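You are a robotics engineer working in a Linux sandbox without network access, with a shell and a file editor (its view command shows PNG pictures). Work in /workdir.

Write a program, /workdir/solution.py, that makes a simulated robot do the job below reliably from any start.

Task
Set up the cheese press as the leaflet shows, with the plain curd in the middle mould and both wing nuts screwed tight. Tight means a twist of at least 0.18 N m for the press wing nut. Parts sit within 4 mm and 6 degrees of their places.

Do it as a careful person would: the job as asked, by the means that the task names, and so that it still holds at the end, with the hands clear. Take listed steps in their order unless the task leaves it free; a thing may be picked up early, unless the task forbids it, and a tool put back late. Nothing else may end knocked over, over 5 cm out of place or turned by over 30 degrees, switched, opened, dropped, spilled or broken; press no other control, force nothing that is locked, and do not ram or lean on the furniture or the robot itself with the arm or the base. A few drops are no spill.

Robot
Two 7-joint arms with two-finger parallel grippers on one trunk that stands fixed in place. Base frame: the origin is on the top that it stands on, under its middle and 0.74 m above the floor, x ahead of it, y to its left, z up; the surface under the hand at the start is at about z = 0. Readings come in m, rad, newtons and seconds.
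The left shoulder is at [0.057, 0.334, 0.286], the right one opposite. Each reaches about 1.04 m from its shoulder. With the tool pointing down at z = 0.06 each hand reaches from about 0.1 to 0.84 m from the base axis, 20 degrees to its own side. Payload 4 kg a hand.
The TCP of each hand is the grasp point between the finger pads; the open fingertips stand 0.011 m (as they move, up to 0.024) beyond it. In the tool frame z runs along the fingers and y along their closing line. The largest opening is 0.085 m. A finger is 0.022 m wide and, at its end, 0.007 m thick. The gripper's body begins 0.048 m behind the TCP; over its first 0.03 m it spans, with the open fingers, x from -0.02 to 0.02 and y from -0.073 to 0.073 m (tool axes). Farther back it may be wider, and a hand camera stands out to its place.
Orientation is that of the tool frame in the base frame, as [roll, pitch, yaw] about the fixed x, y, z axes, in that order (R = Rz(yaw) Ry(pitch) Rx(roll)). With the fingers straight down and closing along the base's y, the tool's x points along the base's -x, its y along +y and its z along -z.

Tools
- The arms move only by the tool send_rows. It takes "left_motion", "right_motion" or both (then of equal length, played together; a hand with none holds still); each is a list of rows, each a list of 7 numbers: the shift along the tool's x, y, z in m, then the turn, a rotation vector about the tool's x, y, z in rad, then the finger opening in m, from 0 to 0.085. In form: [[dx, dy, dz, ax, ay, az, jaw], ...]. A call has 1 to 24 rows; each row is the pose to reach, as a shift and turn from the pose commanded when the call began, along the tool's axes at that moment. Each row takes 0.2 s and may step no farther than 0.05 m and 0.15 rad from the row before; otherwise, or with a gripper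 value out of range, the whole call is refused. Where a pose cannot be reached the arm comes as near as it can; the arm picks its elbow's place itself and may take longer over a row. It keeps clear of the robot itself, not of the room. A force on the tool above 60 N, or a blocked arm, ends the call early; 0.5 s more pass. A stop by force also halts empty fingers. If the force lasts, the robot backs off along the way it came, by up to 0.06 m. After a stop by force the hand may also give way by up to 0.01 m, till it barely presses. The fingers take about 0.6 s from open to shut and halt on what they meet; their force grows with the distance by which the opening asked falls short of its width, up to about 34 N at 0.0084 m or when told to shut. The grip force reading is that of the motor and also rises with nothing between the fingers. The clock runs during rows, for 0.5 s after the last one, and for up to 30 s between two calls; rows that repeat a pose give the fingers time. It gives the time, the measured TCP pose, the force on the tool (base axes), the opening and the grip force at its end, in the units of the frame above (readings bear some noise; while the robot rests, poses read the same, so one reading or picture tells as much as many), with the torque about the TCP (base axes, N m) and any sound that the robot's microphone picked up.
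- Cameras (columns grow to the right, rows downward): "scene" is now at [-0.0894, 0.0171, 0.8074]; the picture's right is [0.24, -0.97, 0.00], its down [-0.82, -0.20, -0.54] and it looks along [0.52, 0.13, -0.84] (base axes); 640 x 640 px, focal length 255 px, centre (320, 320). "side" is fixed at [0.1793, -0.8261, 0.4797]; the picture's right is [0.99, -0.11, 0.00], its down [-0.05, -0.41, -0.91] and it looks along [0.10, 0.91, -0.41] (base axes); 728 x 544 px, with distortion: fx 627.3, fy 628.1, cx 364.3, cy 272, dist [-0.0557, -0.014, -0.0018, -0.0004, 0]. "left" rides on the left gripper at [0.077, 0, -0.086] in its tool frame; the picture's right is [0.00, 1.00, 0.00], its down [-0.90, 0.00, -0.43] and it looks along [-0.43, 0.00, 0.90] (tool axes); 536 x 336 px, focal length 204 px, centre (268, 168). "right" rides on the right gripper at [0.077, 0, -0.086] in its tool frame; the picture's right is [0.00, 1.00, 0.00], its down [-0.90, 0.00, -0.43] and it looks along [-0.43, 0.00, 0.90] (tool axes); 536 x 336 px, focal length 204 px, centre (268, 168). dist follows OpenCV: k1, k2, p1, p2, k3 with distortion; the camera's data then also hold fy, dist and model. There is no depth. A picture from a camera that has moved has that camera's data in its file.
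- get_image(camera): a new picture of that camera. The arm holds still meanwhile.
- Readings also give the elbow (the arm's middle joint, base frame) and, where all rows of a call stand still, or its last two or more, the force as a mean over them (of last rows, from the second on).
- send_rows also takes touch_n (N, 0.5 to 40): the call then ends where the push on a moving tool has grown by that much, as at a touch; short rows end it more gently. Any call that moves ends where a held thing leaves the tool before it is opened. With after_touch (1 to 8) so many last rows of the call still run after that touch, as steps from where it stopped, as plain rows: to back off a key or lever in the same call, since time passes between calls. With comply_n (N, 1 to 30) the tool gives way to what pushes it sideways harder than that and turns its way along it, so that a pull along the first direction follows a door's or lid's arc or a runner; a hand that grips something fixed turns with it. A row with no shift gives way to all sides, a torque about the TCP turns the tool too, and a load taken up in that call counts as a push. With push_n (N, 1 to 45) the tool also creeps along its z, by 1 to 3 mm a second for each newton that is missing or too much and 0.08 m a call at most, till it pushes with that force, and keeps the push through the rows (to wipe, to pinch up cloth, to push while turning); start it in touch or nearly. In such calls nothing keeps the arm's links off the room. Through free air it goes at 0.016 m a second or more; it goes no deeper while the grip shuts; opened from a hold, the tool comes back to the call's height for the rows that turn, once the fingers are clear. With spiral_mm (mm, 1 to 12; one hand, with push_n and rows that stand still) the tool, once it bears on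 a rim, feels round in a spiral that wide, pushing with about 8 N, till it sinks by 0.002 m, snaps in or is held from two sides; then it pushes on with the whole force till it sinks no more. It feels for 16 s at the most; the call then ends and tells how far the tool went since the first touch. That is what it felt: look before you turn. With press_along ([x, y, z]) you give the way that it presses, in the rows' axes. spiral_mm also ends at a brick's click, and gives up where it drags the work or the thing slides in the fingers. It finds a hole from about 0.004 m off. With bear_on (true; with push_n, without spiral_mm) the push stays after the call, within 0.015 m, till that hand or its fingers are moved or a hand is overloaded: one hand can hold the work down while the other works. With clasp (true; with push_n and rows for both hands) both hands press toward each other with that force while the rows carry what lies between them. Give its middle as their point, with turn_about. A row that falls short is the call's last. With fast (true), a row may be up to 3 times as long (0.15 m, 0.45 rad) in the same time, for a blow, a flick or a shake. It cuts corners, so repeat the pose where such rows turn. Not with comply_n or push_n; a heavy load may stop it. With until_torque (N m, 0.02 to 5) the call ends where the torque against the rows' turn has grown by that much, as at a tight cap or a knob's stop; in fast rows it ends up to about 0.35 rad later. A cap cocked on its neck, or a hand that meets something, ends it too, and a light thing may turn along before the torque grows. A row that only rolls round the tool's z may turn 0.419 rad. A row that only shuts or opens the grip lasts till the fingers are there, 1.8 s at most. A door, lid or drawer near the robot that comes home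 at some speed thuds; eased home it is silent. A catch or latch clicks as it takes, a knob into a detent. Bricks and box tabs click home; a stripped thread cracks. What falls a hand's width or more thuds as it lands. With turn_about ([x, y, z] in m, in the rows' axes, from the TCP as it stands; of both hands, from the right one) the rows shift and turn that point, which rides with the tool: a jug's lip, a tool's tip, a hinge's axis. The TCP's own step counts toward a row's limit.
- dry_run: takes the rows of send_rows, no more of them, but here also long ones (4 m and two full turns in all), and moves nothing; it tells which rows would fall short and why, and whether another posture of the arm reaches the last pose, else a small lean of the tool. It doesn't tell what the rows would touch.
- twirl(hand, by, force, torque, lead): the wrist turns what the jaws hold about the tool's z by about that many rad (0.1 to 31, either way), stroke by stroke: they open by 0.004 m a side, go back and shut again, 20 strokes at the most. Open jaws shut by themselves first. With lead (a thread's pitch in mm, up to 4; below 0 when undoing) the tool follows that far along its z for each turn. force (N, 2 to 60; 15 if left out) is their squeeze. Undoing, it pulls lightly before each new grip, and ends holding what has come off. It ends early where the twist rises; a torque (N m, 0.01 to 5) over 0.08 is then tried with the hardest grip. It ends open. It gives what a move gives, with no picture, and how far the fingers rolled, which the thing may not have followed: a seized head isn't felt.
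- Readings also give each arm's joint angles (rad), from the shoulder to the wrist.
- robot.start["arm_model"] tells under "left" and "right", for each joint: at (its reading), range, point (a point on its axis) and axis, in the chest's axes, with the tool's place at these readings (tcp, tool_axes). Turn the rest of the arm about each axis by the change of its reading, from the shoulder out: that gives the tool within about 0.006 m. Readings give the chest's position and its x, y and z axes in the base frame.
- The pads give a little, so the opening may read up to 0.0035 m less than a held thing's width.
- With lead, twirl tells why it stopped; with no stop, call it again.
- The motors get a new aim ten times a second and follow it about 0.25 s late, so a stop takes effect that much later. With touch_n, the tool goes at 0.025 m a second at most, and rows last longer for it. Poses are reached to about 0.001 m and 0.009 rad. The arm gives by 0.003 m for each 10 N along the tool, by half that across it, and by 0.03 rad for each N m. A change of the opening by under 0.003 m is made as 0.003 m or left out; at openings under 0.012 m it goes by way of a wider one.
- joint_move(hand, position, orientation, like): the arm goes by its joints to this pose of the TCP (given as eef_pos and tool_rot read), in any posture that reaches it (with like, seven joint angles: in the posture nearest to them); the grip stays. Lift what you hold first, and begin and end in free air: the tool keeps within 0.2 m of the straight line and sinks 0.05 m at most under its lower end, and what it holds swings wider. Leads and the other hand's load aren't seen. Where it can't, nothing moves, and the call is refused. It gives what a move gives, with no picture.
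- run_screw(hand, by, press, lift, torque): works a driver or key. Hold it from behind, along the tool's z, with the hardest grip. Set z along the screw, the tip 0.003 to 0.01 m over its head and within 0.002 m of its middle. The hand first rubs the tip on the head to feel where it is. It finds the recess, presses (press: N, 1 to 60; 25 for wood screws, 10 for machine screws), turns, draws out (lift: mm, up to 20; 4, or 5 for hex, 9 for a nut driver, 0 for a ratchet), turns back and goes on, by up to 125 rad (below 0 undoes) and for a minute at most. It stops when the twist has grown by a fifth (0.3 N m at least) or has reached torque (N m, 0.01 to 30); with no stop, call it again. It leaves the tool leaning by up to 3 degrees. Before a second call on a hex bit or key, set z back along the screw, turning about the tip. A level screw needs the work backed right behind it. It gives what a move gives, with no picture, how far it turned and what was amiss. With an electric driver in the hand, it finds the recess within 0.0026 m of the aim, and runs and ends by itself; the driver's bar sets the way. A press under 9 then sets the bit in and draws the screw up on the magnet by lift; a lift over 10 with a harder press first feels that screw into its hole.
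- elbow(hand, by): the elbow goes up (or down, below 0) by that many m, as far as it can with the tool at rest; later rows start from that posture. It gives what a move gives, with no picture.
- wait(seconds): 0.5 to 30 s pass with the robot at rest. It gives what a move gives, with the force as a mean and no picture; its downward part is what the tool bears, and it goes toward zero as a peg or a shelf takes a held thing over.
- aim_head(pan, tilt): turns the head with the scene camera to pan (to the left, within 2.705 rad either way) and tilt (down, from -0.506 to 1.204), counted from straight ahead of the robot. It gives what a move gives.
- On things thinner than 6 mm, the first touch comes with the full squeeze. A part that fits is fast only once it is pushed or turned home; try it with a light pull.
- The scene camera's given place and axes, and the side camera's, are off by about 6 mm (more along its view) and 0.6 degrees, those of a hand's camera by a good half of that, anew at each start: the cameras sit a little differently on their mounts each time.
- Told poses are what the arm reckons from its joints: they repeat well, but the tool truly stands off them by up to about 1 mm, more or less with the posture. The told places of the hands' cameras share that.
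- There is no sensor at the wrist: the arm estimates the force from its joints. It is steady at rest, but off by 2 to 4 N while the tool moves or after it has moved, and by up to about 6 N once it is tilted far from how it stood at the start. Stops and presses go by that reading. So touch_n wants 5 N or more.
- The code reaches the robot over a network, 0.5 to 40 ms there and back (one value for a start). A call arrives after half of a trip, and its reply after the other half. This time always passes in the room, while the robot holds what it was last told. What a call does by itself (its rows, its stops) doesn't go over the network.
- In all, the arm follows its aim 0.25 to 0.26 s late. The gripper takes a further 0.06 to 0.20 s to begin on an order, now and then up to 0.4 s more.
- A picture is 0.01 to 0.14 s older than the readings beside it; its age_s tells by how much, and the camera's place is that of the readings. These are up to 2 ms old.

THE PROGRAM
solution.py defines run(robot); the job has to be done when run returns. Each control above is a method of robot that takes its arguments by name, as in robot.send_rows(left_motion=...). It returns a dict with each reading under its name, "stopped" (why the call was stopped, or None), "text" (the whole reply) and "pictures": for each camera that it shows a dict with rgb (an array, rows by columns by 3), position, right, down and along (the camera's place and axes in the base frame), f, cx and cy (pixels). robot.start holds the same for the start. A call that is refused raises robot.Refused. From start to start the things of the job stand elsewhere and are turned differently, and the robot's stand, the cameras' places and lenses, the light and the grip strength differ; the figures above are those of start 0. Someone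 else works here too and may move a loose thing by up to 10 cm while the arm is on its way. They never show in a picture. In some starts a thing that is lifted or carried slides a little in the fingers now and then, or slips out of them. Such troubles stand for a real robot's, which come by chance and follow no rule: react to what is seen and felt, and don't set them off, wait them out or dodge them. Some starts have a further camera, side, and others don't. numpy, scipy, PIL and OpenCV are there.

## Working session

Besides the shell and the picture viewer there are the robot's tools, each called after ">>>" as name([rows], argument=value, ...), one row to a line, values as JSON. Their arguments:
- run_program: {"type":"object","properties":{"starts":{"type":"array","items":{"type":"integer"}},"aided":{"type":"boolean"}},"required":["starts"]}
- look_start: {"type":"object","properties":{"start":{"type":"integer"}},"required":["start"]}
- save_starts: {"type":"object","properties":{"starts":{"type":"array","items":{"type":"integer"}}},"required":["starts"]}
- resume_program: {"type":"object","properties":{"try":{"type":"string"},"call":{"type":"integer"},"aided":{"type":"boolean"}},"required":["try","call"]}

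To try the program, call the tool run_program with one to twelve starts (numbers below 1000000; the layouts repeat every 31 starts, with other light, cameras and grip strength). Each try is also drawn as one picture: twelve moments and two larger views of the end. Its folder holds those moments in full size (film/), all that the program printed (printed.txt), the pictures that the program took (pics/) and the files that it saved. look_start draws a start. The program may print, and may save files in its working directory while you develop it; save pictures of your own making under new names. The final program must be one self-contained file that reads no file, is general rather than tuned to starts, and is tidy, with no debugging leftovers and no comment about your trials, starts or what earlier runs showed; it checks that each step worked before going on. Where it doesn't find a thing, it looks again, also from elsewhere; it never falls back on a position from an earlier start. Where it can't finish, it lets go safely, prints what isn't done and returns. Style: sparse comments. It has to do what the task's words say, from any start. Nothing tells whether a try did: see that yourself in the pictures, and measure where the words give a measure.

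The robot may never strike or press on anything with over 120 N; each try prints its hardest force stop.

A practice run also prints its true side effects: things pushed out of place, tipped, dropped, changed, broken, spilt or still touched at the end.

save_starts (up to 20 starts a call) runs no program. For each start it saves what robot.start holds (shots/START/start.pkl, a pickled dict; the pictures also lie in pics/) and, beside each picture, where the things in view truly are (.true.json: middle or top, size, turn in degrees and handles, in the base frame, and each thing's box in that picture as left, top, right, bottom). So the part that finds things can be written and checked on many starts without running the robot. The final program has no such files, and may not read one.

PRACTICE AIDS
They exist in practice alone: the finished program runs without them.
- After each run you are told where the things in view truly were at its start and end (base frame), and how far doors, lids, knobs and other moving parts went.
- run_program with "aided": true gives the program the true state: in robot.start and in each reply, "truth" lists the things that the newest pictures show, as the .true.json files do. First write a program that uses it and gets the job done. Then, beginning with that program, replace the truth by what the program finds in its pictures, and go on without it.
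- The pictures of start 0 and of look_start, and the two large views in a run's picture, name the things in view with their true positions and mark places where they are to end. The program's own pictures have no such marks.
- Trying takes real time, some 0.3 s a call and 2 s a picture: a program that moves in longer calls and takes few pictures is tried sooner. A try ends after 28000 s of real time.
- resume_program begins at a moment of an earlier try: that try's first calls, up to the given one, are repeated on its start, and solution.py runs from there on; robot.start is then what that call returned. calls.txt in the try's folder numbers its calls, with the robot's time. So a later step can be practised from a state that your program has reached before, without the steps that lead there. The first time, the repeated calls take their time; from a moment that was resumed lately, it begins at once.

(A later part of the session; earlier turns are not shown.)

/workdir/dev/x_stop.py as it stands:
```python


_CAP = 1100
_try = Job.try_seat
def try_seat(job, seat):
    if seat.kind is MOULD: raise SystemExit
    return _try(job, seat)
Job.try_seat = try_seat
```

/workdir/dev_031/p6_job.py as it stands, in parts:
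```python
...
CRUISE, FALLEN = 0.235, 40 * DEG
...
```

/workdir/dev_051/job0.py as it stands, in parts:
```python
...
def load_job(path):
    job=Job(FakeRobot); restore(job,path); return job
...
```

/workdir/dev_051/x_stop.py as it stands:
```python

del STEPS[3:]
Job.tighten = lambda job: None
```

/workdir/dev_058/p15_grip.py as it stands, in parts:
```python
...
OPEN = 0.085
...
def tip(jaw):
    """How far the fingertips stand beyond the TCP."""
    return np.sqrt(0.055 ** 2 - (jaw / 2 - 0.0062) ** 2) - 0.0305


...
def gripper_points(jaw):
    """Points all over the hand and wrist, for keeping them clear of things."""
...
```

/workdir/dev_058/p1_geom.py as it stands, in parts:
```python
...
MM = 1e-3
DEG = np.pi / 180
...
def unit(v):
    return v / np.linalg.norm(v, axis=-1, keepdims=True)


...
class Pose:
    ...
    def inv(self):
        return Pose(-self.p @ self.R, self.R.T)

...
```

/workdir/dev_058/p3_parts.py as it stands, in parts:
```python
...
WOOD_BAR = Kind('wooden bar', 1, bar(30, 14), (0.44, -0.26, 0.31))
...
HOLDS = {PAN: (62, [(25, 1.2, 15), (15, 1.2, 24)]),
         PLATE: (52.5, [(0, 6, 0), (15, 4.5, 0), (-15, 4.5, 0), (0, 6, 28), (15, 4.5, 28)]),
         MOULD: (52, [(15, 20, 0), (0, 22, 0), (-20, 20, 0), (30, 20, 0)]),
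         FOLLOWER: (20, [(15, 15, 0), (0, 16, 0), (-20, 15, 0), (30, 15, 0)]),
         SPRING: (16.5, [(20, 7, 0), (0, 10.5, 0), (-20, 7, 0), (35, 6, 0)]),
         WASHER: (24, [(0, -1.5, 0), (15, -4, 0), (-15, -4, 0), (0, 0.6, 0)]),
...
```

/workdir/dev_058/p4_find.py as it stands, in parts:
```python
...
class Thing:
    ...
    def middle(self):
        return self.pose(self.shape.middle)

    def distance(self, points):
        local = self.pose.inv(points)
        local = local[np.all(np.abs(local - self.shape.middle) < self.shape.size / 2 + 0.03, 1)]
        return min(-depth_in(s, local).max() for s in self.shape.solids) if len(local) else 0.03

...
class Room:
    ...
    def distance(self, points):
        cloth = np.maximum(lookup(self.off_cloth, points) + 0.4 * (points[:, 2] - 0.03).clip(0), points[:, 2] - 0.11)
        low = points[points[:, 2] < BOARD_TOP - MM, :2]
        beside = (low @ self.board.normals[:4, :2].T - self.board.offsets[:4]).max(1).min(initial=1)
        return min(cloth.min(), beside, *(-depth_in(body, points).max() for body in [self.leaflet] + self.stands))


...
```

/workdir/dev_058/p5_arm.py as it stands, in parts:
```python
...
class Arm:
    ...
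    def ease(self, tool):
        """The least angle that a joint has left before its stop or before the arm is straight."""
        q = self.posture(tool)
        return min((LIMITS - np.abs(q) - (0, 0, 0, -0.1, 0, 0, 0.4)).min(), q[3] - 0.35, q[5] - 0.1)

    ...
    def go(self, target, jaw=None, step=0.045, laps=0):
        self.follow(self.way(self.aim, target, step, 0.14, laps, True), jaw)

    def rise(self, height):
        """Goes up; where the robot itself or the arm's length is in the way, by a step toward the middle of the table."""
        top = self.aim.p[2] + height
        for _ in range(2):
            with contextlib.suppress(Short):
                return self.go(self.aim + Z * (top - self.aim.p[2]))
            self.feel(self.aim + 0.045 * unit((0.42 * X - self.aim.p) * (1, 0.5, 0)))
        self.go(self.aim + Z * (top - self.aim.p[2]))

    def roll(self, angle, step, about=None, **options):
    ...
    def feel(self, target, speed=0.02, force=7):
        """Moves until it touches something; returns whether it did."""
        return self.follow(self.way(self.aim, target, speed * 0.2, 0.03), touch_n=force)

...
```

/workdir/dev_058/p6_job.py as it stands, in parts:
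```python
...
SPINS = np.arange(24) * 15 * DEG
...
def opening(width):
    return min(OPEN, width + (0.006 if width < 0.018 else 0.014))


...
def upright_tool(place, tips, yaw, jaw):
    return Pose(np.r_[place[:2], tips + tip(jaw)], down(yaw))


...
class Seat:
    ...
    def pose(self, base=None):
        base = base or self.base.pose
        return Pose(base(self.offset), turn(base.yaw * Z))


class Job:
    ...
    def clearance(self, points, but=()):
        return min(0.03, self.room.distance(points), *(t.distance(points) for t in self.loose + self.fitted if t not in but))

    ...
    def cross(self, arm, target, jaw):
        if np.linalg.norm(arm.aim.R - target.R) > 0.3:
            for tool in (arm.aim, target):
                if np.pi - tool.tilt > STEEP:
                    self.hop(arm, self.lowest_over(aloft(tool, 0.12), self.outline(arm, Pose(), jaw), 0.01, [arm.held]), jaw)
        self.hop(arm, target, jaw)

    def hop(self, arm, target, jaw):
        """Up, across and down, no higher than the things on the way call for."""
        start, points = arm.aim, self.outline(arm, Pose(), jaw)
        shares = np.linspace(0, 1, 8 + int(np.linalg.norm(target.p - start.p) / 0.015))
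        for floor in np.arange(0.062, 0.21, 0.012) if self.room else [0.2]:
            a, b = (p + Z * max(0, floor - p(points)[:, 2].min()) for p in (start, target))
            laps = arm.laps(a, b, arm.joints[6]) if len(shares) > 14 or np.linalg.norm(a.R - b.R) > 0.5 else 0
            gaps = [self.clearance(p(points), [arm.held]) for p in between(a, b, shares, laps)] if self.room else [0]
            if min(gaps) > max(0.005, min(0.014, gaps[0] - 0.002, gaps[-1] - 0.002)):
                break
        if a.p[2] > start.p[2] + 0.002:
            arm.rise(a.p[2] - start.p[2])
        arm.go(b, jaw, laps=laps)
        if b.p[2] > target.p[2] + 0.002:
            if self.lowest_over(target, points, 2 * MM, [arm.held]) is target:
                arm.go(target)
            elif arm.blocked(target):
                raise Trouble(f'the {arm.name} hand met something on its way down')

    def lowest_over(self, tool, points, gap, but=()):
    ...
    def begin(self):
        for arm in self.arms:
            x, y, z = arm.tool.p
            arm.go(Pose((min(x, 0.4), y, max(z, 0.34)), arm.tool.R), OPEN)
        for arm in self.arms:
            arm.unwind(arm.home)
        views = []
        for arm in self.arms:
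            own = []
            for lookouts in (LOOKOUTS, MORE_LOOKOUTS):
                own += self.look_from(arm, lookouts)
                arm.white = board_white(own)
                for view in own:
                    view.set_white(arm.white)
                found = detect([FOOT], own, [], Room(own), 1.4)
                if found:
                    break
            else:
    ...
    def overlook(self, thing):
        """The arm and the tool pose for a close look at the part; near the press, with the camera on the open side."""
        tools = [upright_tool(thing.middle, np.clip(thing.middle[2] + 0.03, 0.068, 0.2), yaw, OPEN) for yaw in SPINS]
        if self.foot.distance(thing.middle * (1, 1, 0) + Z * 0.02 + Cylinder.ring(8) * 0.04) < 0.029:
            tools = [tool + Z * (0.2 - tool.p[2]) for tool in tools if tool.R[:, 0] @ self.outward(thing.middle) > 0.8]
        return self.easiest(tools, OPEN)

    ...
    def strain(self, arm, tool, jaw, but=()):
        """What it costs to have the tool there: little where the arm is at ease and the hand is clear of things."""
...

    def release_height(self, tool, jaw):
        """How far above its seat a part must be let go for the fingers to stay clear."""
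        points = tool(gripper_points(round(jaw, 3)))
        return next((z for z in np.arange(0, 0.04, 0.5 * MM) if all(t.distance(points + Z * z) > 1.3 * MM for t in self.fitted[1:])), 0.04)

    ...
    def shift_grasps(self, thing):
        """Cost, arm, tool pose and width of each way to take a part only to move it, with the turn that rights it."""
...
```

```bash
cd /workdir; grep -v "steady\|settle\|coarse" runs/058_start3057/log.txt | awk '/== wooden/{f=1} f' | cut -c1-260 | head -70
```

```text
 512 == wooden bar [  0.    0.  101.5]
 520   foot 0.72 0.72 [-0.31 -0.43  0.  ] 0.09
 520   mould [1.25 0.   0.  ] 0.86 0.86
 520   mould [0. 0. 0.] 0.89 0.89
 520   mould [0. 0. 2.] 0.86 0.86
 520   plan right cost 100.4 lean 30 [0.14 0.3  0.03] [ 0.89  1.74  0.16 -1.01]
 521   dry left hand would fall short: row 5, 6, 7, 8, 9, 10, 11 (row 5: joint 6, 7 at its end (1 is at the shoulder); short by 0.009 m and 0.611 rad; another posture of the arm reaches the last pose)
 522   dry left hand would fall short: row 5, 6, 7, 8, 9 (row 5: the arm would meet the robot's body; short by 0.039 m and 0.367 rad; another posture of the arm reaches the last pose)
 522   shift cost 45.2 ('left', array([83.,  0.,  7.]), '35', array([0.33, 0.45, 0.03]), '35')
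 527    short [  0.18  -0.12 -68.  ] [-0.07 -0.23  0.11] [0.14 0.26 0.21] [ 1.4   0.8  -0.06  1.17  0.05  1.17 -1.46]
 530    short [ 22.18 -33.82  -0.28] [-0.21 -0.23  0.11] [0.14 0.3  0.21] [ 1.38  0.79 -0.06  0.98  0.04  1.38 -1.42]
 530   TROUBLE the right hand fell short [(0.085, 0.1), (0.085, 0.0)]
 530   plan right cost 100.4 lean 30 [0.14 0.3  0.03] [ 0.89  1.74  0.16 -1.01]
 533   dry left hand would fall short: row 5, 6, 7, 8, 9 (row 5: the arm would meet the robot's body; short by 0.034 m and 2.74 rad; another posture of the arm reaches the last pose)
 534   dry left hand would fall short: row 6, 7, 8, 9 (row 6: the arm would meet the robot's body; short by 0.041 m and 0.908 rad; another posture of the arm reaches the last pose)
 534   shift cost 45.2 ('left', array([83.,  0.,  7.]), '35', array([0.33, 0.45, 0.03]), '35')
 538    short [ -0.45  -0.45 -82.28] [0.16 0.1  0.09] [0.14 0.25 0.21] [ 1.49  0.79  0.13  1.25 -0.11  1.11 -1.87]
 541    short [ 21.98 -35.92  -0.08] [ 0.08 -0.05  0.09] [0.14 0.3  0.21] [ 1.46  0.78  0.14  1.   -0.1   1.37 -1.86]
 541   TROUBLE the right hand fell short [(0.085, 0.1), (0.085, 0.1)]
 541   plan right cost 100.4 lean 30 [0.14 0.3  0.03] [ 0.89  1.74  0.16 -1.01]
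 544   dry left hand would fall short: row 5, 6, 7, 8, 9 (row 5: the arm would meet the robot's body; short by 0.034 m and 2.74 rad; another posture of the arm reaches the last pose)
 545   dry left hand would fall short: row 6, 7, 8, 9 (row 6: the arm would meet the robot's body; short by 0.041 m and 0.908 rad; another posture of the arm reaches the last pose)
 545   shift cost 45.2 ('left', array([83.,  0.,  7.]), '35', array([0.33, 0.45, 0.03]), '35')
 550    short [ 21.38 -10.02  -0.18] [-0.03 -0.02  0.02] [0.14 0.3  0.21] [ 1.36  0.86 -0.12  0.84  0.09  1.45 -0.93]
 550   TROUBLE the right hand fell short [(0.085, 0.1), (0.085, 0.1)]
 550   plan right cost 100.4 lean 30 [0.14 0.3  0.03] [ 0.89  1.74  0.16 -1.01]
 551    short [-168.   849.  -124.9] [  0.04   0.09 -69.98] [ 0.33 -0.56  0.34] [ 1.36  0.85 -0.12  0.85  0.09  1.45 -0.93]
 551   TROUBLE the right hand fell short [(0.085, 0.1), (0.085, 0.1)]
 551   plan right cost 100.4 lean 30 [0.14 0.3  0.03] [ 0.89  1.74  0.16 -1.01]
 552    short [-168.   848.9 -124.9] [  0.04   0.09 -69.98] [ 0.33 -0.56  0.34] [ 1.36  0.85 -0.12  0.85  0.09  1.45 -0.93]
 552   TROUBLE the right hand fell short [(0.085, 0.1), (0.085, 0.0)]
 552   plan right cost 100.4 lean 30 [0.14 0.3  0.03] [ 0.89  1.74  0.16 -1.01]
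 553    short [-168.   848.9 -124.9] [  0.04   0.09 -69.98] [ 0.33 -0.56  0.34] [ 1.36  0.85 -0.12  0.85  0.09  1.45 -0.93]
 553   TROUBLE the right hand fell short [(0.085, 0.1), (0.085, 0.1)]
 553   plan right cost 100.4 lean 30 [0.14 0.3  0.03] [ 0.89  1.74  0.16 -1.01]
 554    short [-168.   848.9 -124.9] [  0.04   0.09 -69.98] [ 0.33 -0.56  0.34] [ 1.36  0.85 -0.12  0.85  0.09  1.45 -0.93]
 554   TROUBLE the right hand fell short [(0.085, 0.1), (0.085, 0.1)]
 554   plan right cost 100.4 lean 30 [0.14 0.3  0.03] [ 0.89  1.74  0.16 -1.01]
 555    short [-168.   848.9 -124.9] [  0.04   0.09 -69.98] [ 0.33 -0.56  0.34] [ 1.36  0.85 -0.12  0.85  0.09  1.45 -0.93]
 555   TROUBLE the right hand fell short [(0.085, 0.1), (0.085, 0.1)]
 555   plan right cost 100.4 lean 30 [0.14 0.3  0.03] [ 0.89  1.74  0.16 -1.01]
 556    short [-168.   848.9 -124.9] [  0.04   0.09 -69.98] [ 0.33 -0.56  0.34] [ 1.36  0.85 -0.12  0.85  0.09  1.45 -0.93]
 556   TROUBLE the right hand fell short [(0.085, 0.1), (0.085, 0.0)]
 556   plan right cost 100.4 lean 30 [0.14 0.3  0.03] [ 0.89  1.74  0.16 -1.01]
 557    short [-168.   848.9 -124.9] [  0.04   0.09 -69.98] [ 0.33 -0.56  0.34] [ 1.36  0.85 -0.12  0.85  0.09  1.45 -0.93]
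 557   TROUBLE the right hand fell short [(0.085, 0.1), (0.085, 0.1)]
 557   plan right cost 100.4 lean 30 [0.14 0.3  0.03] [ 0.89  1.74  0.16 -1.01]
 558    short [-168.   848.9 -124.9] [  0.04   0.09 -69.98] [ 0.33 -0.56  0.34] [ 1.36  0.85 -0.12  0.85  0.09  1.45 -0.93]
 558   TROUBLE the right hand fell short [(0.085, 0.1), (0.085, 0.1)]
 558   plan right cost 100.4 lean 30 [0.14 0.3  0.03] [ 0.89  1.74  0.16 -1.01]
 559    short [-168.   848.9 -124.9] [  0.04   0.09 -69.98] [ 0.33 -0.56  0.34] [ 1.36  0.85 -0.12  0.85  0.09  1.45 -0.93]
 559   TROUBLE the right hand fell short [(0.085, 0.1), (0.085, 0.1)]
 559   plan right cost 100.4 lean 30 [0.14 0.3  0.03] [ 0.89  1.74  0.16 -1.01]
 560    short [-168.   848.9 -124.9] [  0.04   0.09 -69.98] [ 0.33 -0.56  0.34] [ 1.36  0.85 -0.12  0.85  0.09  1.45 -0.93]
 560   TROUBLE the right hand fell short [(0.085, 0.1), (0.085, 0.1)]
 560   plan right cost 100.4 lean 30 [0.14 0.3  0.03] [ 0.89  1.74  0.16 -1.01]
 561    short [-168.   848.9 -124.9] [  0.04   0.09 -69.98] [ 0.33 -0.56  0.34] [ 1.36  0.85 -0.12  0.85  0.09  1.45 -0.93]
 561   TROUBLE the right hand fell short [(0.085, 0.1), (0.085, 0.2)]
 561   plan right cost 100.4 lean 30 [0.14 0.3  0.03] [ 0.89  1.74  0.16 -1.01]
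 562    short [-168.   848.9 -124.9] [  0.04   0.09 -69.98] [ 0.33 -0.56  0.34] [ 1.36  0.85 -0.12  0.85  0.09  1.45 -0.93]
 562   TROUBLE the right hand fell short [(0.085, 0.1), (0.085, 0.1)]
 562   plan right cost 100.4 lean 30 [0.14 0.3  0.03] [ 0.89  1.74  0.16 -1.01]
 563    short [-168.   848.9 -124.9] [ -0.02  -0.03 -69.98] [ 0.33 -0.56  0.34] [ 1.36  0.85 -0.12  0.85  0.09  1.45 -0.93]
 563   TROUBLE the right hand fell short [(0.085, 0.1), (0.085, 0.1)]
 563   plan right cost 100.4 lean 30 [0.14 0.3  0.03] [ 0.89  1.74  0.16 -1.01]
 564    short [-168.   848.9 -124.9] [  0.04   0.09 -69.98] [ 0.33 -0.56  0.34] [ 1.36  0.85 -0.12  0.85  0.09  1.45 -0.93]
 564   TROUBLE the right hand fell short [(0.085, 0.1), (0.085, 0.0)]
 564   plan right cost 100.4 lean 30 [0.14 0.3  0.03] [ 0.89  1.74  0.16 -1.01]
 565    short [-168.   848.9 -124.9] [  0.04   0.09 -69.98] [ 0.33 -0.56  0.34] [ 1.36  0.85 -0.12  0.85  0.09  1.45 -0.93]
 565   TROUBLE the right hand fell short [(0.085, 0.1), (0.085, 0.1)]
```

```bash
cd /workdir; for d in runs/*_start*; do n=${d##*start}; if [ $((n % 31)) = 19 ]; then echo $d; grep -m1 stock $d/log.txt 2>/dev/null | grep -o "('wooden[^)]*)"; grep -v "steady\|settle\|coarse" $d/log.txt 2>/dev/null| awk '/== wooden/{f=1} /== spring/{f=0} f' | grep "plan\|shift\|slid\|TROUBLE\|short \[" | head -12 | cut -c1-150; fi; done; ls runs/058_start3057; ls runs/058_start3057/film
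```

```text
runs/005_start112
runs/031_start1042
('wooden ', 141, 301, 7, 0, 0.92)
 504   plan right cost 73.3 lean 30 [ 0.89  1.74  0.16 -1.05] [0.46 2.22 0.27 1.45]
 504   shift right cost 13.0 [0.14 0.26 0.03] 15 [0.33 0.3  0.03] 15
 511    short [ 1.23 -1.88 86.7 ] [ 0.18  0.04 -0.12] [0.14 0.26 0.08] [ 1.17  0.65 -0.39  1.49  0.27  0.78 -0.03]
 511   TROUBLE the right hand fell short [(0.0852, 0.1), (0.0852, 0.1)]
 516   plan right cost 76.3 lean 30 [ 0.89  1.74  0.16 -1.05] [0.46 2.22 0.27 1.45]
 516   shift left cost 21.9 [0.14 0.25 0.03] 35 [0.33 0.4  0.03] 35
 525    short [43.09 71.79 27.9 ] [ -2.32   8.94 -85.67] [0.16 0.27 0.23] [-1.88 -0.6  -0.24  2.45 -0.48  1.52 -0.91]
 525   TROUBLE the left hand fell short [(0.0852, 0.0), (0.0852, 0.1)]
 525   plan right cost 76.3 lean 30 [ 0.89  1.74  0.16 -1.05] [0.46 2.22 0.27 1.45]
 525   shift right cost 25.0 [0.14 0.26 0.03] 15 [0.33 0.3  0.03] 15
 535    short [ 0.03 -0.88 75.7 ] [-0.21 -0.32  0.02] [0.14 0.26 0.08] [ 1.32  0.64 -0.14  1.5   0.06  0.75  0.13]
 535   TROUBLE the right hand fell short [(0.0852, 0.1), (0.0852, 0.1)]
runs/032_start1042
('wooden ', 141, 301, 8, 0, 0.92)
runs/033_start1042
('wooden ', 141, 302, 7, 0, 0.92)
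runs/041_start2065
('wooden ', 141, 301, 8, 0, 0.93)
 843   plan right cost 100.4 lean 30 [0.14 0.3  0.03] [ 0.89  1.74  0.17 -0.98]
 846   shift cost 14.6 ('right', array([-44.,  -0.,   3.]), '15', array([0.33, 0.3 , 0.03]), '15')
 856   shift cost 12.3 ('right', array([-43.,   0.,   3.]), '15', array([0.33, 0.3 , 0.03]), '15')
 874   plan left cost 6.1 lean 15 [0.33 0.33 0.04] [0.62 2.38 0.27 1.66]
 889   TROUBLE stopped in row 1 (left hand): the held thing left the tool; the commanded pose is now the measured one [(0.0207, 0.1), (0.0851, 0.0)]
 912   plan left cost 6.2 lean 15 [0.34 0.33 0.03] [0.62 2.37 0.27 1.64]
runs/044_start3026
('wooden ', 141, 301, 7, 0, 0.92)
 600   plan right cost 102.1 lean 30 [0.14 0.3  0.03] [ 0.89  1.74  0.16 -1.01]
 605   shift cost 17.3 ('left', array([83.,  0.,  7.]), '35', array([0.42, 0.4 , 0.03]), '35')
 614   shift cost 14.0 ('right', array([-43.,  -0.,   3.]), '15', array([0.33, 0.3 , 0.03]), '15')
 633   plan left cost 6.2 lean 15 [0.33 0.33 0.04] [0.62 2.39 0.27 1.65]
runs/058_start3057
('wooden ', 141, 300, 7, 1, 0.92)
 520   plan right cost 100.4 lean 30 [0.14 0.3  0.03] [ 0.89  1.74  0.16 -1.01]
 522   shift cost 45.2 ('left', array([83.,  0.,  7.]), '35', array([0.33, 0.45, 0.03]), '35')
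 527    short [  0.18  -0.12 -68.  ] [-0.07 -0.23  0.11] [0.14 0.26 0.21] [ 1.4   0.8  -0.06  1.17  0.05  1.17 -1.46]
 530    short [ 22.18 -33.82  -0.28] [-0.21 -0.23  0.11] [0.14 0.3  0.21] [ 1.38  0.79 -0.06  0.98  0.04  1.38 -1.42]
 530   TROUBLE the right hand fell short [(0.085, 0.1), (0.085, 0.0)]
 530   plan right cost 100.4 lean 30 [0.14 0.3  0.03] [ 0.89  1.74  0.16 -1.01]
 534   shift cost 45.2 ('left', array([83.,  0.,  7.]), '35', array([0.33, 0.45, 0.03]), '35')
 538    short [ -0.45  -0.45 -82.28] [0.16 0.1  0.09] [0.14 0.25 0.21] [ 1.49  0.79  0.13  1.25 -0.11  1.11 -1.87]
 541    short [ 21.98 -35.92  -0.08] [ 0.08 -0.05  0.09] [0.14 0.3  0.21] [ 1.46  0.78  0.14  1.   -0.1   1.37 -1.86]
 541   TROUBLE the right hand fell short [(0.085, 0.1), (0.085, 0.1)]
 541   plan right cost 100.4 lean 30 [0.14 0.3  0.03] [ 0.89  1.74  0.16 -1.01]
 545   shift cost 45.2 ('left', array([83.,  0.,  7.]), '35', array([0.33, 0.45, 0.03]), '35')
calls.txt
film
film.png
log.txt
pics
printed.txt
snaps.pkl
solution.py
state125.pkl
state163.pkl
state201.pkl
state238.pkl
state287.pkl
state338.pkl
state387.pkl
state42.pkl
state425.pkl
state469.pkl
state512.pkl
state83.pkl
00_0s.png
01_31s.png
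02_72s.png
03_127s.png
04_162s.png
05_201s.png
06_279s.png
07_345s.png
08_428s.png
09_527s.png
10_734s.png
11_838s.png
```

View /workdir/runs/058_start3057/film.png

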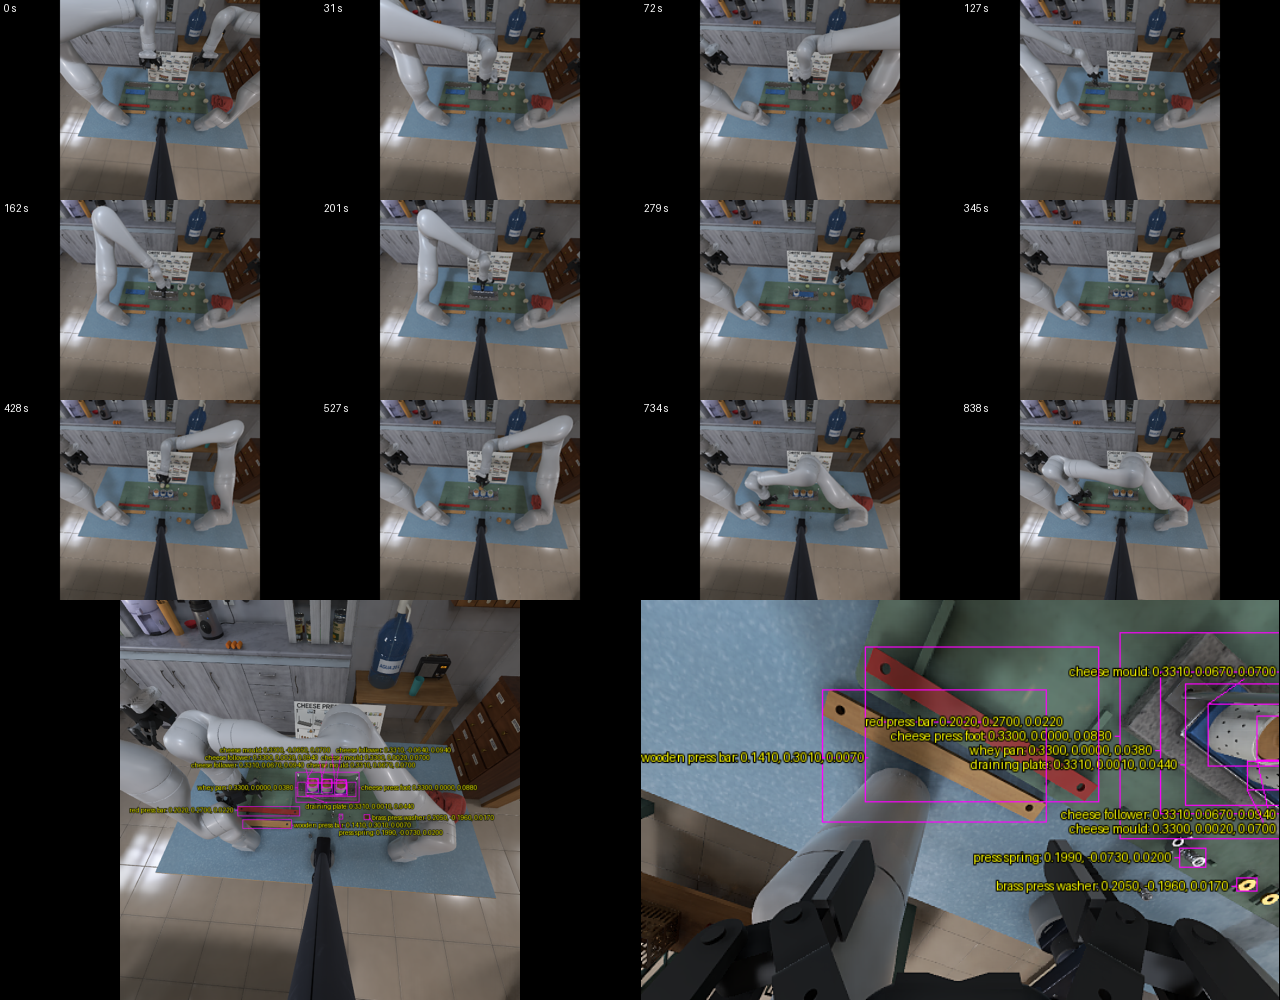

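```bash
cd /workdir; cat > /tmp/w/t_bar.py <<'E'
from dev.job0 import *
for path in sys.argv[1:]:
    job=load_job(path); job.feasible=lambda *a:True
    t=[t for t in job.loose if t.kind is WOOD_BAR][0]
    print(path, t.middle/MM, t.pose.yaw/DEG, t.pose.tilt/DEG, 'board', np.sort(job.room.board.corners[:,0])[[0,2,4,6]]/MM)
    for cost,arm,tool,width,_ in sorted(job.shift_grasps(t),key=lambda g:g[0])[:14]:
        jaw=opening(width); pts=tool(gripper_points(round(jaw,3)))
        print('  %.1f'%cost,arm.name,(t.pose.inv(tool(tip(width)*Z))/MM).round(),'lean %.0f'%(180-tool.tilt/DEG),tool.R[:,2],'ease %.2f'%arm.ease(tool),'clr %.1f'%(job.clearance(pts,[t])/MM),'room %.1f'%(job.room.distance(tool(gripper_points(round(jaw-0.007,3))))/MM))
E
ls runs/044_start3026 runs/041_start2065 | grep state | tr '\n' ' '; ./py /tmp/w/t_bar.py 058_start3057/state512.pkl 044_start3026/state$(grep "== wooden" runs/044_start3026/log.txt | awk '{print $1}').pkl; cat dev/p15_grip.py
```

```text
state1038.pkl state1081.pkl state1125.pkl state1180.pkl state122.pkl state1223.pkl state1275.pkl state42.pkl state430.pkl state469.pkl state507.pkl state548.pkl state604.pkl state671.pkl state728.pkl state765.pkl state804.pkl state843.pkl state954.pkl state994.pkl state118.pkl state161.pkl state203.pkl state241.pkl state279.pkl state388.pkl state42.pkl state435.pkl state478.pkl state517.pkl state555.pkl state594.pkl state678.pkl state721.pkl state761.pkl state805.pkl state852.pkl state890.pkl state930.pkl state972.pkl 058_start3057/state512.pkl [140.62 300.12   7.08] 91.41225695743317 0.6275060090734061 board [170. 170. 488. 488.]
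  13.9 left [83.  0.  7.] lean 35 [ 0.01 -0.57 -0.82] ease 0.14 clr 2.5 room 6.0
  16.8 left [83.  0.  7.] lean 35 [ 0.01 -0.57 -0.82] ease 0.08 clr 2.5 room 6.0
  44.3 right [-43.  -0.   3.] lean 15 [-0.01  0.26 -0.97] ease 0.38 clr -1.0 room 2.5
  45.6 left [-38.  -0.   7.] lean 35 [-0.01  0.57 -0.82] ease 0.20 clr -0.8 room 2.7
  48.1 left [-84.  -0.   7.] lean 35 [-0.01  0.57 -0.82] ease 0.33 clr -2.0 room 1.6
  48.2 right [-90.  -0.   3.] lean 0 [ 0.  0. -1.] ease 0.74 clr -2.1 room 1.4
  48.2 right [-38.  -0.   7.] lean 35 [-0.01  0.57 -0.82] ease 0.18 clr -0.8 room 2.7
  49.1 right [-89.  -0.   3.] lean 15 [-0.01  0.26 -0.97] ease 0.29 clr -2.1 room 1.4
  51.5 left [-89.  -0.   3.] lean 15 [-0.01  0.26 -0.97] ease 0.04 clr -2.1 room 1.4
  51.5 right [-38.  -0.   7.] lean 35 [-0.01  0.57 -0.82] ease 0.18 clr -0.8 room 2.7
  51.9 right [-84.  -0.   7.] lean 35 [-0.01  0.57 -0.82] ease 0.15 clr -2.0 room 1.6
  54.6 left [ 7. -0.  7.] lean 35 [-0.01  0.57 -0.82] ease 0.06 clr -5.9 room -3.8
  54.9 right [-84.  -0.   7.] lean 35 [-0.01  0.57 -0.82] ease 0.18 clr -2.0 room 1.6
  55.5 right [ 7. -0.  7.] lean 35 [-0.01  0.57 -0.82] ease 0.09 clr -5.9 room -3.8
044_start3026/state594.pkl [141.16 300.97   6.67] 91.51434870607117 0.3917365900197077 board [172. 172. 488. 488.]
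  12.1 left [83.  0.  7.] lean 35 [ 0.02 -0.57 -0.82] ease 0.14 clr 4.1 room 7.6
  12.2 right [-42.  -0.   4.] lean 15 [-0.01  0.26 -0.97] ease 0.38 clr 0.4 room 3.9
  13.5 left [-38.   0.   7.] lean 35 [-0.02  0.57 -0.82] ease 0.19 clr 0.5 room 4.1
  15.0 left [83.  0.  7.] lean 35 [ 0.02 -0.57 -0.82] ease 0.08 clr 4.1 room 7.6
  16.1 right [-38.   0.   7.] lean 35 [-0.02  0.57 -0.82] ease 0.17 clr 0.5 room 4.1
  19.5 right [-38.   0.   7.] lean 35 [-0.02  0.57 -0.82] ease 0.17 clr 0.5 room 4.1
  45.9 left [-83.  -0.   7.] lean 35 [-0.02  0.57 -0.82] ease 0.33 clr -0.6 room 2.9
  46.0 right [-90.  -0.   3.] lean 0 [ 0.  0. -1.] ease 0.74 clr -0.8 room 2.7
  46.8 right [-87.  -0.   4.] lean 15 [-0.01  0.26 -0.97] ease 0.30 clr -0.8 room 2.7
  49.3 left [-87.  -0.   4.] lean 15 [-0.01  0.26 -0.97] ease 0.04 clr -0.8 room 2.7
  49.8 right [-83.  -0.   7.] lean 35 [-0.02  0.57 -0.82] ease 0.15 clr -0.6 room 2.9
  52.9 right [-83.  -0.   7.] lean 35 [-0.02  0.57 -0.82] ease 0.18 clr -0.6 room 2.9
  55.7 left [7. 0. 7.] lean 35 [-0.02  0.57 -0.82] ease 0.06 clr -6.3 room -4.3
  56.6 right [7. 0. 7.] lean 35 [-0.02  0.57 -0.82] ease 0.09 clr -6.3 room -4.3


# ---------------------------------------------------------------- the gripper (tool frame)

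OPEN = 0.085
CAMERA = Pose((0.0767, 0, -0.086), turn(-0.44481 * Y) @ turn(90 * DEG * Z))


def tip(jaw):
    """How far the fingertips stand beyond the TCP."""
    return np.sqrt(0.055 ** 2 - (jaw / 2 - 0.0062) ** 2) - 0.0305


def pad(jaw, side, grow=0.0):
    y, z = jaw / 2 / MM, tip(jaw) / MM
    return box(-11 - grow, 11 + grow, side * (y + 0.3 - grow), side * (y + 6.7 + grow), z - 37.5, z + grow)


def linkage(jaw):
    y, z = jaw / 2 / MM, tip(jaw) / MM
    bodies = [box(-19, 19, -22, 22, -70, -50)]
    for s in (1, -1):
        bodies += [Prism([(-8, s * a, b) for a, b in ((y + 6, z - 3), (y + 14, z - 15), (y + 18, z - 40), (y + 6, z - 40))], (16, 0, 0)),
                   Prism([(-20, s * a, b) for a, b in ((y + 1, z - 39), (y + 31, z - 39), (y / 3 + 59, -78), (6, -78))], (40, 0, 0))]
    return bodies


def gripper_outline(jaw):
    return [b.corners for b in linkage(jaw) + [pad(jaw, 1, 1), pad(jaw, -1, 1), box(-40, 40, -60, 60, -80, -70)]]


@functools.lru_cache(maxsize=40)
def gripper_points(jaw):
    """Points all over the hand and wrist, for keeping them clear of things."""
    bodies = linkage(jaw) + [pad(jaw, 1, 0.3), pad(jaw, -1, 0.3), box(62, 92, -14, 14, -104, -73), box(30, 75, -12, 12, -125, -88),
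                             box(30, 72, -46, 46, -165, -128)]
    points = [part[0] for body in bodies for part in body.edges(5 * MM)]
    points += [(a + b) / 2 for body in bodies for a, b in itertools.combinations_with_replacement(body.corners, 2)]
    rings = [Cylinder.ring(28) * (0.04 if z > -0.09 else 0.05) + z * Z for z in np.arange(-0.075, -0.36, -0.012)]
    return np.vstack(points + rings)
```

```bash
cd /workdir; grep -v "steady\|settle\|coarse" runs/044_start3026/log.txt | awk '/== wooden/{f=1} /== spring/{f=0} f' | head -24 | cut -c1-230; sed -n '520,552p' runs/058_start3057/calls.txt | tr '\n' ';'
```

```text
 594 == wooden bar [  0.    0.  101.5]
 600   foot 0.75 0.75 [ 0.18 -0.02 -0.  ] 0.08
 600   mould [0. 0. 2.] 0.85 0.85
 600   mould [0. 0. 0.] 0.87 0.87
 600   mould [0. 0. 0.] 0.87 0.87
 600   plan right cost 102.1 lean 30 [0.14 0.3  0.03] [ 0.89  1.74  0.16 -1.01]
 601   dry left hand would fall short: row 5, 6, 7, 8, 9, 10, 11 (row 5: joint 6, 7 at its end (1 is at the shoulder); short by 0.009 m and 0.611 rad; another posture of the arm reaches the last pose)
 603   dry right hand would fall short: row 6, 7 (row 6: the arm would meet the other arm; short by 0.124 m and 0.0 rad; another posture of the arm reaches the last pose)
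 604   dry left hand would fall short: row 3, 6, 7, 8, 9, 10 (row 3: the arm would meet the robot's body; short by 0.083 m and 0.14 rad; another posture of the arm reaches the last pose)
 605   shift cost 17.3 ('left', array([83.,  0.,  7.]), '35', array([0.42, 0.4 , 0.03]), '35')
 611   seen wooden bar 0.93 moved [-0.01  0.2   0.42] z 0.1 tilt 0.0
 611   there 0.84 support 0.95
 612   dry left hand would fall short: row 2, 3, 4, 5, 6, 7, 8 (row 2: the arm would meet the robot's body; short by 0.0 m and 0.698 rad; another posture of the arm reaches the last pose)
 614   shift cost 14.0 ('right', array([-43.,  -0.,   3.]), '15', array([0.33, 0.3 , 0.03]), '15')
 620   there 0.91 support 0.96
 622   grip 29.9 [1.89 0.69 1.77] F 33.7 jaw 21.0
 629   set down [0.33 0.35 0.02]
 633   plan left cost 6.2 lean 15 [0.33 0.33 0.04] [0.62 2.39 0.27 1.65]
 639   seen wooden bar 0.99 moved [-0.36  0.27  0.19] z 8.3 tilt 0.3
 639   there 0.91 support 0.94
 644   there 0.89 support 0.95
 646   grip 29.9 [-0.07  0.23  0.02] F 35.5 jaw 21.0
 651   in hand 0.93 0.93 [0.29 0.05 0.25 0.08] [0.28 0.05 0.34 0.11] w 29.9
 654   in hand 0.92 0.92 [0.32 0.05 0.31 0.05] [0.34 0.05 0.35 0.04] w 29.9
520 653.3 s get_image;521 655.9 s dry_run;522 655.9 s dry_run;523 660.4 s send_rows;524 669.3 s send_rows;525 670.4 s wait;526 670.4 s get_image;527 671.9 s send_rows;528 674.9 s send_rows;529 676.2 s send_rows;530 677.3 s send_rows;531 684.1 s send_rows;532 692.2 s joint_move;533 692.3 s dry_run;534 692.4 s dry_run;535 702.3 s send_rows;536 703.4 s wait;537 703.4 s get_image;538 704.8 s send_rows;539 707.7 s send_rows;540 709.0 s send_rows;541 710.2 s send_rows;542 717.2 s send_rows;543 725.5 s joint_move;544 725.6 s dry_run;545 725.7 s dry_run;546 734.5 s send_rows;547 735.5 s wait;548 735.5 s get_image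;549 737.5 s send_rows;550 738.6 s send_rows;551 743.3 s send_rows;552 748.0 s send_rows;
```

```bash
cd /workdir; grep -n "class Cylinder" -A14 dev/p1_geom.py; grep -n "opening(" dev/p*.py | cut -c1-170; grep -v "steady\|settle\|coarse" runs/058_start3066/log.txt | grep -B7 -A8 "fell short" | cut -c1-200;  grep -v "steady\|settle\|coarse" runs/058_start3061/log.txt | grep -B7 -A18 "met something" | cut -c1-200
```

```text
90:class Cylinder:
91-    """Upright cylinder; weights are those of its lower rim, its sides and its upper rim."""
92-
93-    def __init__(self, r, z0, z1, x=0, y=0, weights=(1, 1, 1)):
94-        self.r, self.z0, self.z1, self.axis = r * MM, z0 * MM, z1 * MM, np.array([x, y, 0]) * MM
95-        self.weights = weights
96-        self.spokes = self.ring(24)
97-        self.normals = np.vstack([self.spokes, -Z, Z])
98-        self.offsets = np.r_[self.spokes @ self.axis + self.r * np.cos(np.pi / 24), -self.z0, self.z1]
99-        self.corners = np.vstack([self.axis + self.r * self.ring(12) + z * Z for z in (self.z0, self.z1)])
100-
101-    @staticmethod
102-    def ring(n):
103-        a = np.arange(n) * 2 * np.pi / n
104-        return np.stack([np.cos(a), np.sin(a), 0 * a], 1)
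dev/p6_job.py:29:def opening(width):
dev/p6_job.py:304:        jaw, shift = opening(0.052), (mould.seat.pose().p - mould.pose.p) * (1, 1, 0)
dev/p6_job.py:454:                cost, roll = self.strain(arm, tool, opening(HOLDS[kind][0] * MM), [thing]), arm.posture(tool)[6]
dev/p6_job.py:486:            cost = self.strain(arm, tool, opening(width), [thing]) + abs(lean) + 6 * max(0, 2 - beyond / MM)
dev/p6_job.py:513:                    strain = self.strain(arm, last + Z * MM, opening(width), [thing])
dev/p6_job.py:524:        flip, jaw, body = Pose(Z * kind.height, turn(np.pi * X)), opening(width * MM), np.vstack([kind.shape.corners, kind.shape.core])
dev/p6_job.py:571:                jaw = round(opening(np.ptp(across)), 3) if pinch else NARROW
dev/p6_job.py:591:        kind, tool, jaw = thing.kind, thing.pose * held_at, opening(width)
dev/p6_job.py:631:        before, now = (self.strain(arm, t.pose * held_at, opening(width), [seen]) for t in (thing, seen))
dev/p6_job.py:652:                self.travel(arm, tool + Z * 0.06, opening(width))
dev/p6_job.py:678:        self.travel(arm, tool + Z * 0.06, opening(width))
 683   dry right hand would fall short: row 6, 7, 8, 9, 10, 13, 14, 15, 16, 17, 24 (row 6: joint 4 at its end (1 is at the shoulder); short by 0.002 m and 0.052 rad; another posture of the arm reaches
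 684   dry right hand would fall short: row 10, 11, 12, 13, 16 (row 10: joint 4 at its end (1 is at the shoulder); short by 0.01 m and 2.443 rad; another posture of the arm reaches the last pose)
 685   dry left hand would fall short: row 14, 15, 16, 17 (row 14: joint 3, 7 at its end (1 is at the shoulder); short by 0.004 m and 1.047 rad; another posture of the arm reaches the last pose)
 686   shift cost 14.3 ('right', array([-0., -4., 15.]), '15', array([ 0.49, -0.31,  0.03]), '68')
 692   there 0.52 support 0.62
 694   grip 15.6 [ 0.4   0.07 -0.51] F 27.3 jaw 7.5
 699    short [ 0.28  2.21 20.6 ] [-19.25 -21.05   0.15] [ 0.49 -0.31  0.09] [-3.06 -1.01 -2.5   1.29 -0.67  1.74  3.06]
 699   TROUBLE the right hand fell short [(0.0852, 0.0), (0.0156, 26.6)]
 700    short [ -0.6   0.9 -31. ] [-0.08 -0.09 -0.06] [ 0.49 -0.31  0.3 ] [-3.06 -0.81 -2.45  1.1  -0.62  2.05  2.93]
 706    stop stopped in row 4 (right hand): the held thing left the tool; the commanded pose is now the measured one [ 1.4 -2.6  1.8] [ 0.44  0.28 -0.1 ]
 728   foot 0.80 0.81 [-0.54 -0.13 -0.  ] -0.06
 729   dry right hand would fall short: row 6, 7, 8 (row 6: joint 6, 7 at its end (1 is at the shoulder); short by 0.009 m and 0.89 rad; another posture of the arm reaches the last pose)
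 730   dry right hand would fall short: row 5, 6, 7 (row 5: joint 6, 7 at its end (1 is at the shoulder); short by 0.014 m and 1.257 rad; another posture of the arm reaches the last pose)
 731   dry right hand would fall short: row 5, 6, 7, 8 (row 5: joint 6, 7 at its end (1 is at the shoulder); short by 0.016 m and 1.431 rad; another posture of the arm reaches the last pose)
 732   dry right hand would fall short: row 6, 7, 8 (row 6: joint 6, 7 at its end (1 is at the shoulder); short by 0.012 m and 1.03 rad; another posture of the arm reaches the last pose)
 733   dry right hand would fall short: row 5, 6, 7 (row 5: joint 6, 7 at its end (1 is at the shoulder); short by 0.018 m and 1.344 rad; another posture of the arm reaches the last pose)
1007   nut [0.14 0.02 1.21] z 159.4 yaw 0 judge 0.60
1007 == wing nut [-128.     0.   151.5]
1010   plan left cost 2.0 lean 0 [ 0.19 -0.01  0.03] [ 0.66  2.13  0.5  -2.28]
1019   seen wing nut 0.51 moved [-0.11 -0.24  0.49] z 8.3 tilt 0.0
1019   there 0.48 support 0.53
1024   there 0.46 support 0.52
1026   touched short [ 0.9  -0.99  8.2 ]
1026   TROUBLE the fingers met something beside the wing nut [(0.0211, 0.0), (0.0847, 0.0)]
1035   plan right cost 10.0 lean 0 [ 0.19 -0.01  0.03] [0.64 2.18 0.48 1.7 ]
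1036   shift cost 4.3 ('right', array([ 0., -0., 10.]), '0', array([ 0.33, -0.15,  0.04]), '0')
1042   seen wing nut 0.47 moved [-0.63 -0.1  -1.2 ] z 6.8 tilt 0.1
1042   there 0.39 support 0.46
1043   shift cost 4.1 ('right', array([-18.,   0.,  11.]), '0', array([ 0.32, -0.16,  0.04]), '0')
1049   there 0.32 support 0.39
1051   grip 3.5 [0.24 0.37 0.28] F 22.0 jaw 0.0
1058   set down [ 0.33 -0.15  0.02]
1060   plan left cost 2.3 lean 0 [ 0.33 -0.15  0.03] [ 0.9   1.44  0.87 -1.75]
1071   seen wing nut 0.57 moved [ 0.43 -0.29  0.56] z 8.5 tilt 0.1
1071   there 0.48 support 0.53
1076   there 0.50 support 0.56
1078   grip 15.6 [-0.63  0.32 -0.22] F 23.6 jaw 6.0
1083   in hand 0.21 0.21 [-0.56 -0.05 -0.27  0.47] [-4.84  0.03  5.   -1.62] w 15.2
1086   in hand 0.23 0.28 [-0.54 -0.09 -0.36  0.51] [-8.36 -0.12  9.69 -2.02] w 15.2
1089   in hand 0.22 0.23 [-0.46 -0.05 -0.33 -0.22] [ -9.31   0.02  12.13 -15.78] w 15.2
1089   seat [-0.15 -0.21 -0.27] -0.00 support [0.66 0.59 0.32]
1093   on rod [ 0.22 -0.   -1.56] tool tilt 0.1 nut tilt 0.2
```

```bash
cd /workdir; cat > /tmp/w/e5.py <<'E'
from dev.ed import ed
ed('p6_job.py','''    def release_height(self, tool, jaw):''','''    def jaw_for(self, thing, tool, width):
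        """The opening for taking a part: less than usual where a finger would land on something."""
        jaw = opening(width)
        return jaw if self.clearance(tool(gripper_points(round(jaw, 3))), [thing]) > 2 * MM else min(jaw, width + 0.008)

    def grasp_strain(self, arm, thing, tool, width):
        jaw = self.jaw_for(thing, tool, width)
        return self.strain(arm, tool, jaw, [thing]) + 4 * (jaw < opening(width))

    def release_height(self, tool, jaw):''')
ed('p6_job.py','''self.strain(arm, tool, opening(HOLDS[kind][0] * MM), [thing]), arm''','''self.grasp_strain(arm, thing, tool, HOLDS[kind][0] * MM), arm''')
ed('p6_job.py','''cost = self.strain(arm, tool, opening(width), [thing]) + abs(lean)''','''cost = self.grasp_strain(arm, thing, tool, width) + abs(lean)''')
ed('p6_job.py','''        kind, tool, jaw = thing.kind, thing.pose * held_at, opening(width)
        up, corners = thing.pose.R[:, 2] if thing.pose.tilt < FALLEN else Z, thing.pose(thing.shape.corners)
''','''        kind, tool, corners = thing.kind, thing.pose * held_at, thing.pose(thing.shape.corners)
        up, jaw = thing.pose.R[:, 2] if thing.pose.tilt < FALLEN else Z, self.jaw_for(thing, tool, width)
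''')
ed('p6_job.py','''(self.strain(arm, t.pose * held_at, opening(width), [seen]) for t in (thing, seen))''','''(self.grasp_strain(arm, seen, t.pose * held_at, width) for t in (thing, seen))''')
ed('p6_job.py','''        tools = [upright_tool(thing.middle, np.clip(thing.middle[2] + 0.03, 0.068, 0.2), yaw, OPEN) for yaw in SPINS]
''','''        away = min(((thing.middle - stand.axis) * (1, 1, 0) for stand in self.room.stands), key=np.linalg.norm)
        place = thing.middle + unit(away) * max(0, 0.14 - np.linalg.norm(away))
        tools = [upright_tool(place, np.clip(place[2] + 0.03, 0.068, 0.2), yaw, OPEN) for yaw in SPINS]
''')
ed('p6_job.py','''        arm.go(b, jaw, laps=laps)
''','''        try:
            arm.go(b, jaw, laps=laps)
        except Short:
            if np.linalg.norm(arm.tool.p - a.p) < 0.01 and a.p[0] < 0.25:  # held up by the robot itself
                arm.step_out()
            raise
''')
ed('p5_arm.py','''            self.feel(self.aim + 0.045 * unit((0.42 * X - self.aim.p) * (1, 0.5, 0)))
        self.go(self.aim + Z * (top - self.aim.p[2]))
''','''            self.step_out()
        self.go(self.aim + Z * (top - self.aim.p[2]))

    def step_out(self):
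        self.feel(self.aim + 0.045 * unit((0.42 * X - self.aim.p) * (1, 0.5, 0)))
''')
E
./py /tmp/w/e5.py; ./mk dev/x_dev.py;  ./py /tmp/w/t_bar.py 058_start3057/state512.pkl | head -8
```

```text
2215 solution.py
058_start3057/state512.pkl [140.62 300.12   7.08] 91.41225695743317 0.6275060090734061 board [170. 170. 488. 488.]
  13.9 left [83.  0.  7.] lean 35 [ 0.01 -0.57 -0.82] ease 0.14 clr 2.5 room 6.0
  14.0 right [-43.  -0.   3.] lean 15 [-0.01  0.26 -0.97] ease 0.38 clr -1.0 room 2.5
  16.2 left [-38.  -0.   7.] lean 35 [-0.01  0.57 -0.82] ease 0.20 clr -0.8 room 2.7
  16.8 left [83.  0.  7.] lean 35 [ 0.01 -0.57 -0.82] ease 0.08 clr 2.5 room 6.0
  17.4 left [-84.  -0.   7.] lean 35 [-0.01  0.57 -0.82] ease 0.33 clr -2.0 room 1.6
  17.4 right [-90.  -0.   3.] lean 0 [ 0.  0. -1.] ease 0.74 clr -2.1 room 1.4
  18.3 right [-89.  -0.   3.] lean 15 [-0.01  0.26 -0.97] ease 0.29 clr -2.1 room 1.4
```

```bash
cd /workdir; cat > /tmp/w/e6.py <<'E'
from dev.ed import ed
ed('p6_job.py','''        for arm in self.arms:
            try:
                if np.linalg.norm(arm.tool.p - arm.home.p) > 0.05:
                    self.cross(arm, arm.home, None)
            except Trouble as trouble:
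                print(f'The {arm.name} hand is not withdrawn:', trouble)
''','''        for arm in self.arms:
            for _ in range(3):
                with contextlib.suppress(Trouble):
                    if np.linalg.norm(arm.tool.p - arm.home.p) > 0.05:
                        self.cross(arm, arm.home, None)
                    break
            else:
                print(f'The {arm.name} hand is not withdrawn')
''')
E
./py /tmp/w/e6.py; sed 's/seat.kind is MOULD/seat.kind is SPRING/' dev/x_stop.py > dev/x_stop3.py; R=058_start3057/state512.pkl ./mk dev/x_dev.py dev/x_stop3.py
```

```text
2225 solution.py
```

>>> resume_program(try="058_start3057", call=552)

```text
start 3057: the program ran to its end; ended at 873 s after 94 calls; force stops 0; side effects: none; picture: runs/059_start3057/film.png
truly, at the start (base frame, m): cheese press foot middle [0.33, 0.0, 0.088], turned -90.0 degrees; whey pan middle [0.445, 0.275, 0.014], turned -90.0 degrees; draining plate middle [0.355, 0.29, 0.016], turned -90.0 degrees; cheese mould middle [0.439, -0.171, 0.03], turned -134.0 degrees; chilli curd middle [0.365, -0.295, 0.021], turned -90.0 degrees; cheese follower middle [0.36, -0.223, 0.024], turned 68.0 degrees; cheese mould middle [0.445, -0.295, 0.03], turned -90.0 degrees; plain curd middle [0.295, -0.416, 0.021], turned 124.0 degrees; cheese follower middle [0.085, -0.238, 0.016], turned 32.0 degrees; cheese mould middle [0.469, -0.4, 0.03], turned 40.0 degrees; herb curd middle [0.439, -0.038, 0.021], turned -78.0 degrees; cheese follower middle [0.097, -0.156, 0.016], turned 134.0 degrees; wooden press bar middle [0.141, 0.301, 0.007], turned -89.0 degrees; red press bar middle [0.202, 0.27, 0.022], turned -90.0 degrees; press spring middle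 [0.199, -0.073, 0.02], turned 130.0 degrees; brass press washer middle [0.205, -0.196, 0.017], turned -90.0 degrees
truly, at the end (base frame, m): cheese press foot middle [0.33, 0.0, 0.088], turned -90.0 degrees; whey pan middle [0.33, 0.0, 0.038], turned -90.0 degrees; draining plate middle [0.331, 0.001, 0.044], turned -90.0 degrees; cheese mould middle [0.331, 0.067, 0.069], turned -104.0 degrees; chilli curd middle [0.33, 0.068, 0.065], turned -79.0 degrees; cheese follower middle [0.331, 0.067, 0.094], turned 98.0 degrees; cheese mould middle [0.33, 0.002, 0.069], turned -45.0 degrees; plain curd middle [0.33, 0.002, 0.065], turned -177.0 degrees; cheese follower middle [0.331, -0.064, 0.094], turned 62.0 degrees; cheese mould middle [0.33, -0.065, 0.069], turned 85.0 degrees; herb curd middle [0.33, -0.065, 0.065], turned -81.0 degrees; cheese follower middle [0.33, 0.001, 0.094], turned 136.0 degrees; wooden press bar middle [0.329, -0.001, 0.117], turned -90.0 degrees; red press bar middle [0.202, 0.27, 0.022], turned -90.0 degrees; press spring middle [0.199, -0.073, 0.02], turned 130.0 degrees; brass press washer middle [0.205, -0.196, 0.017], turned -90.0 degrees
```

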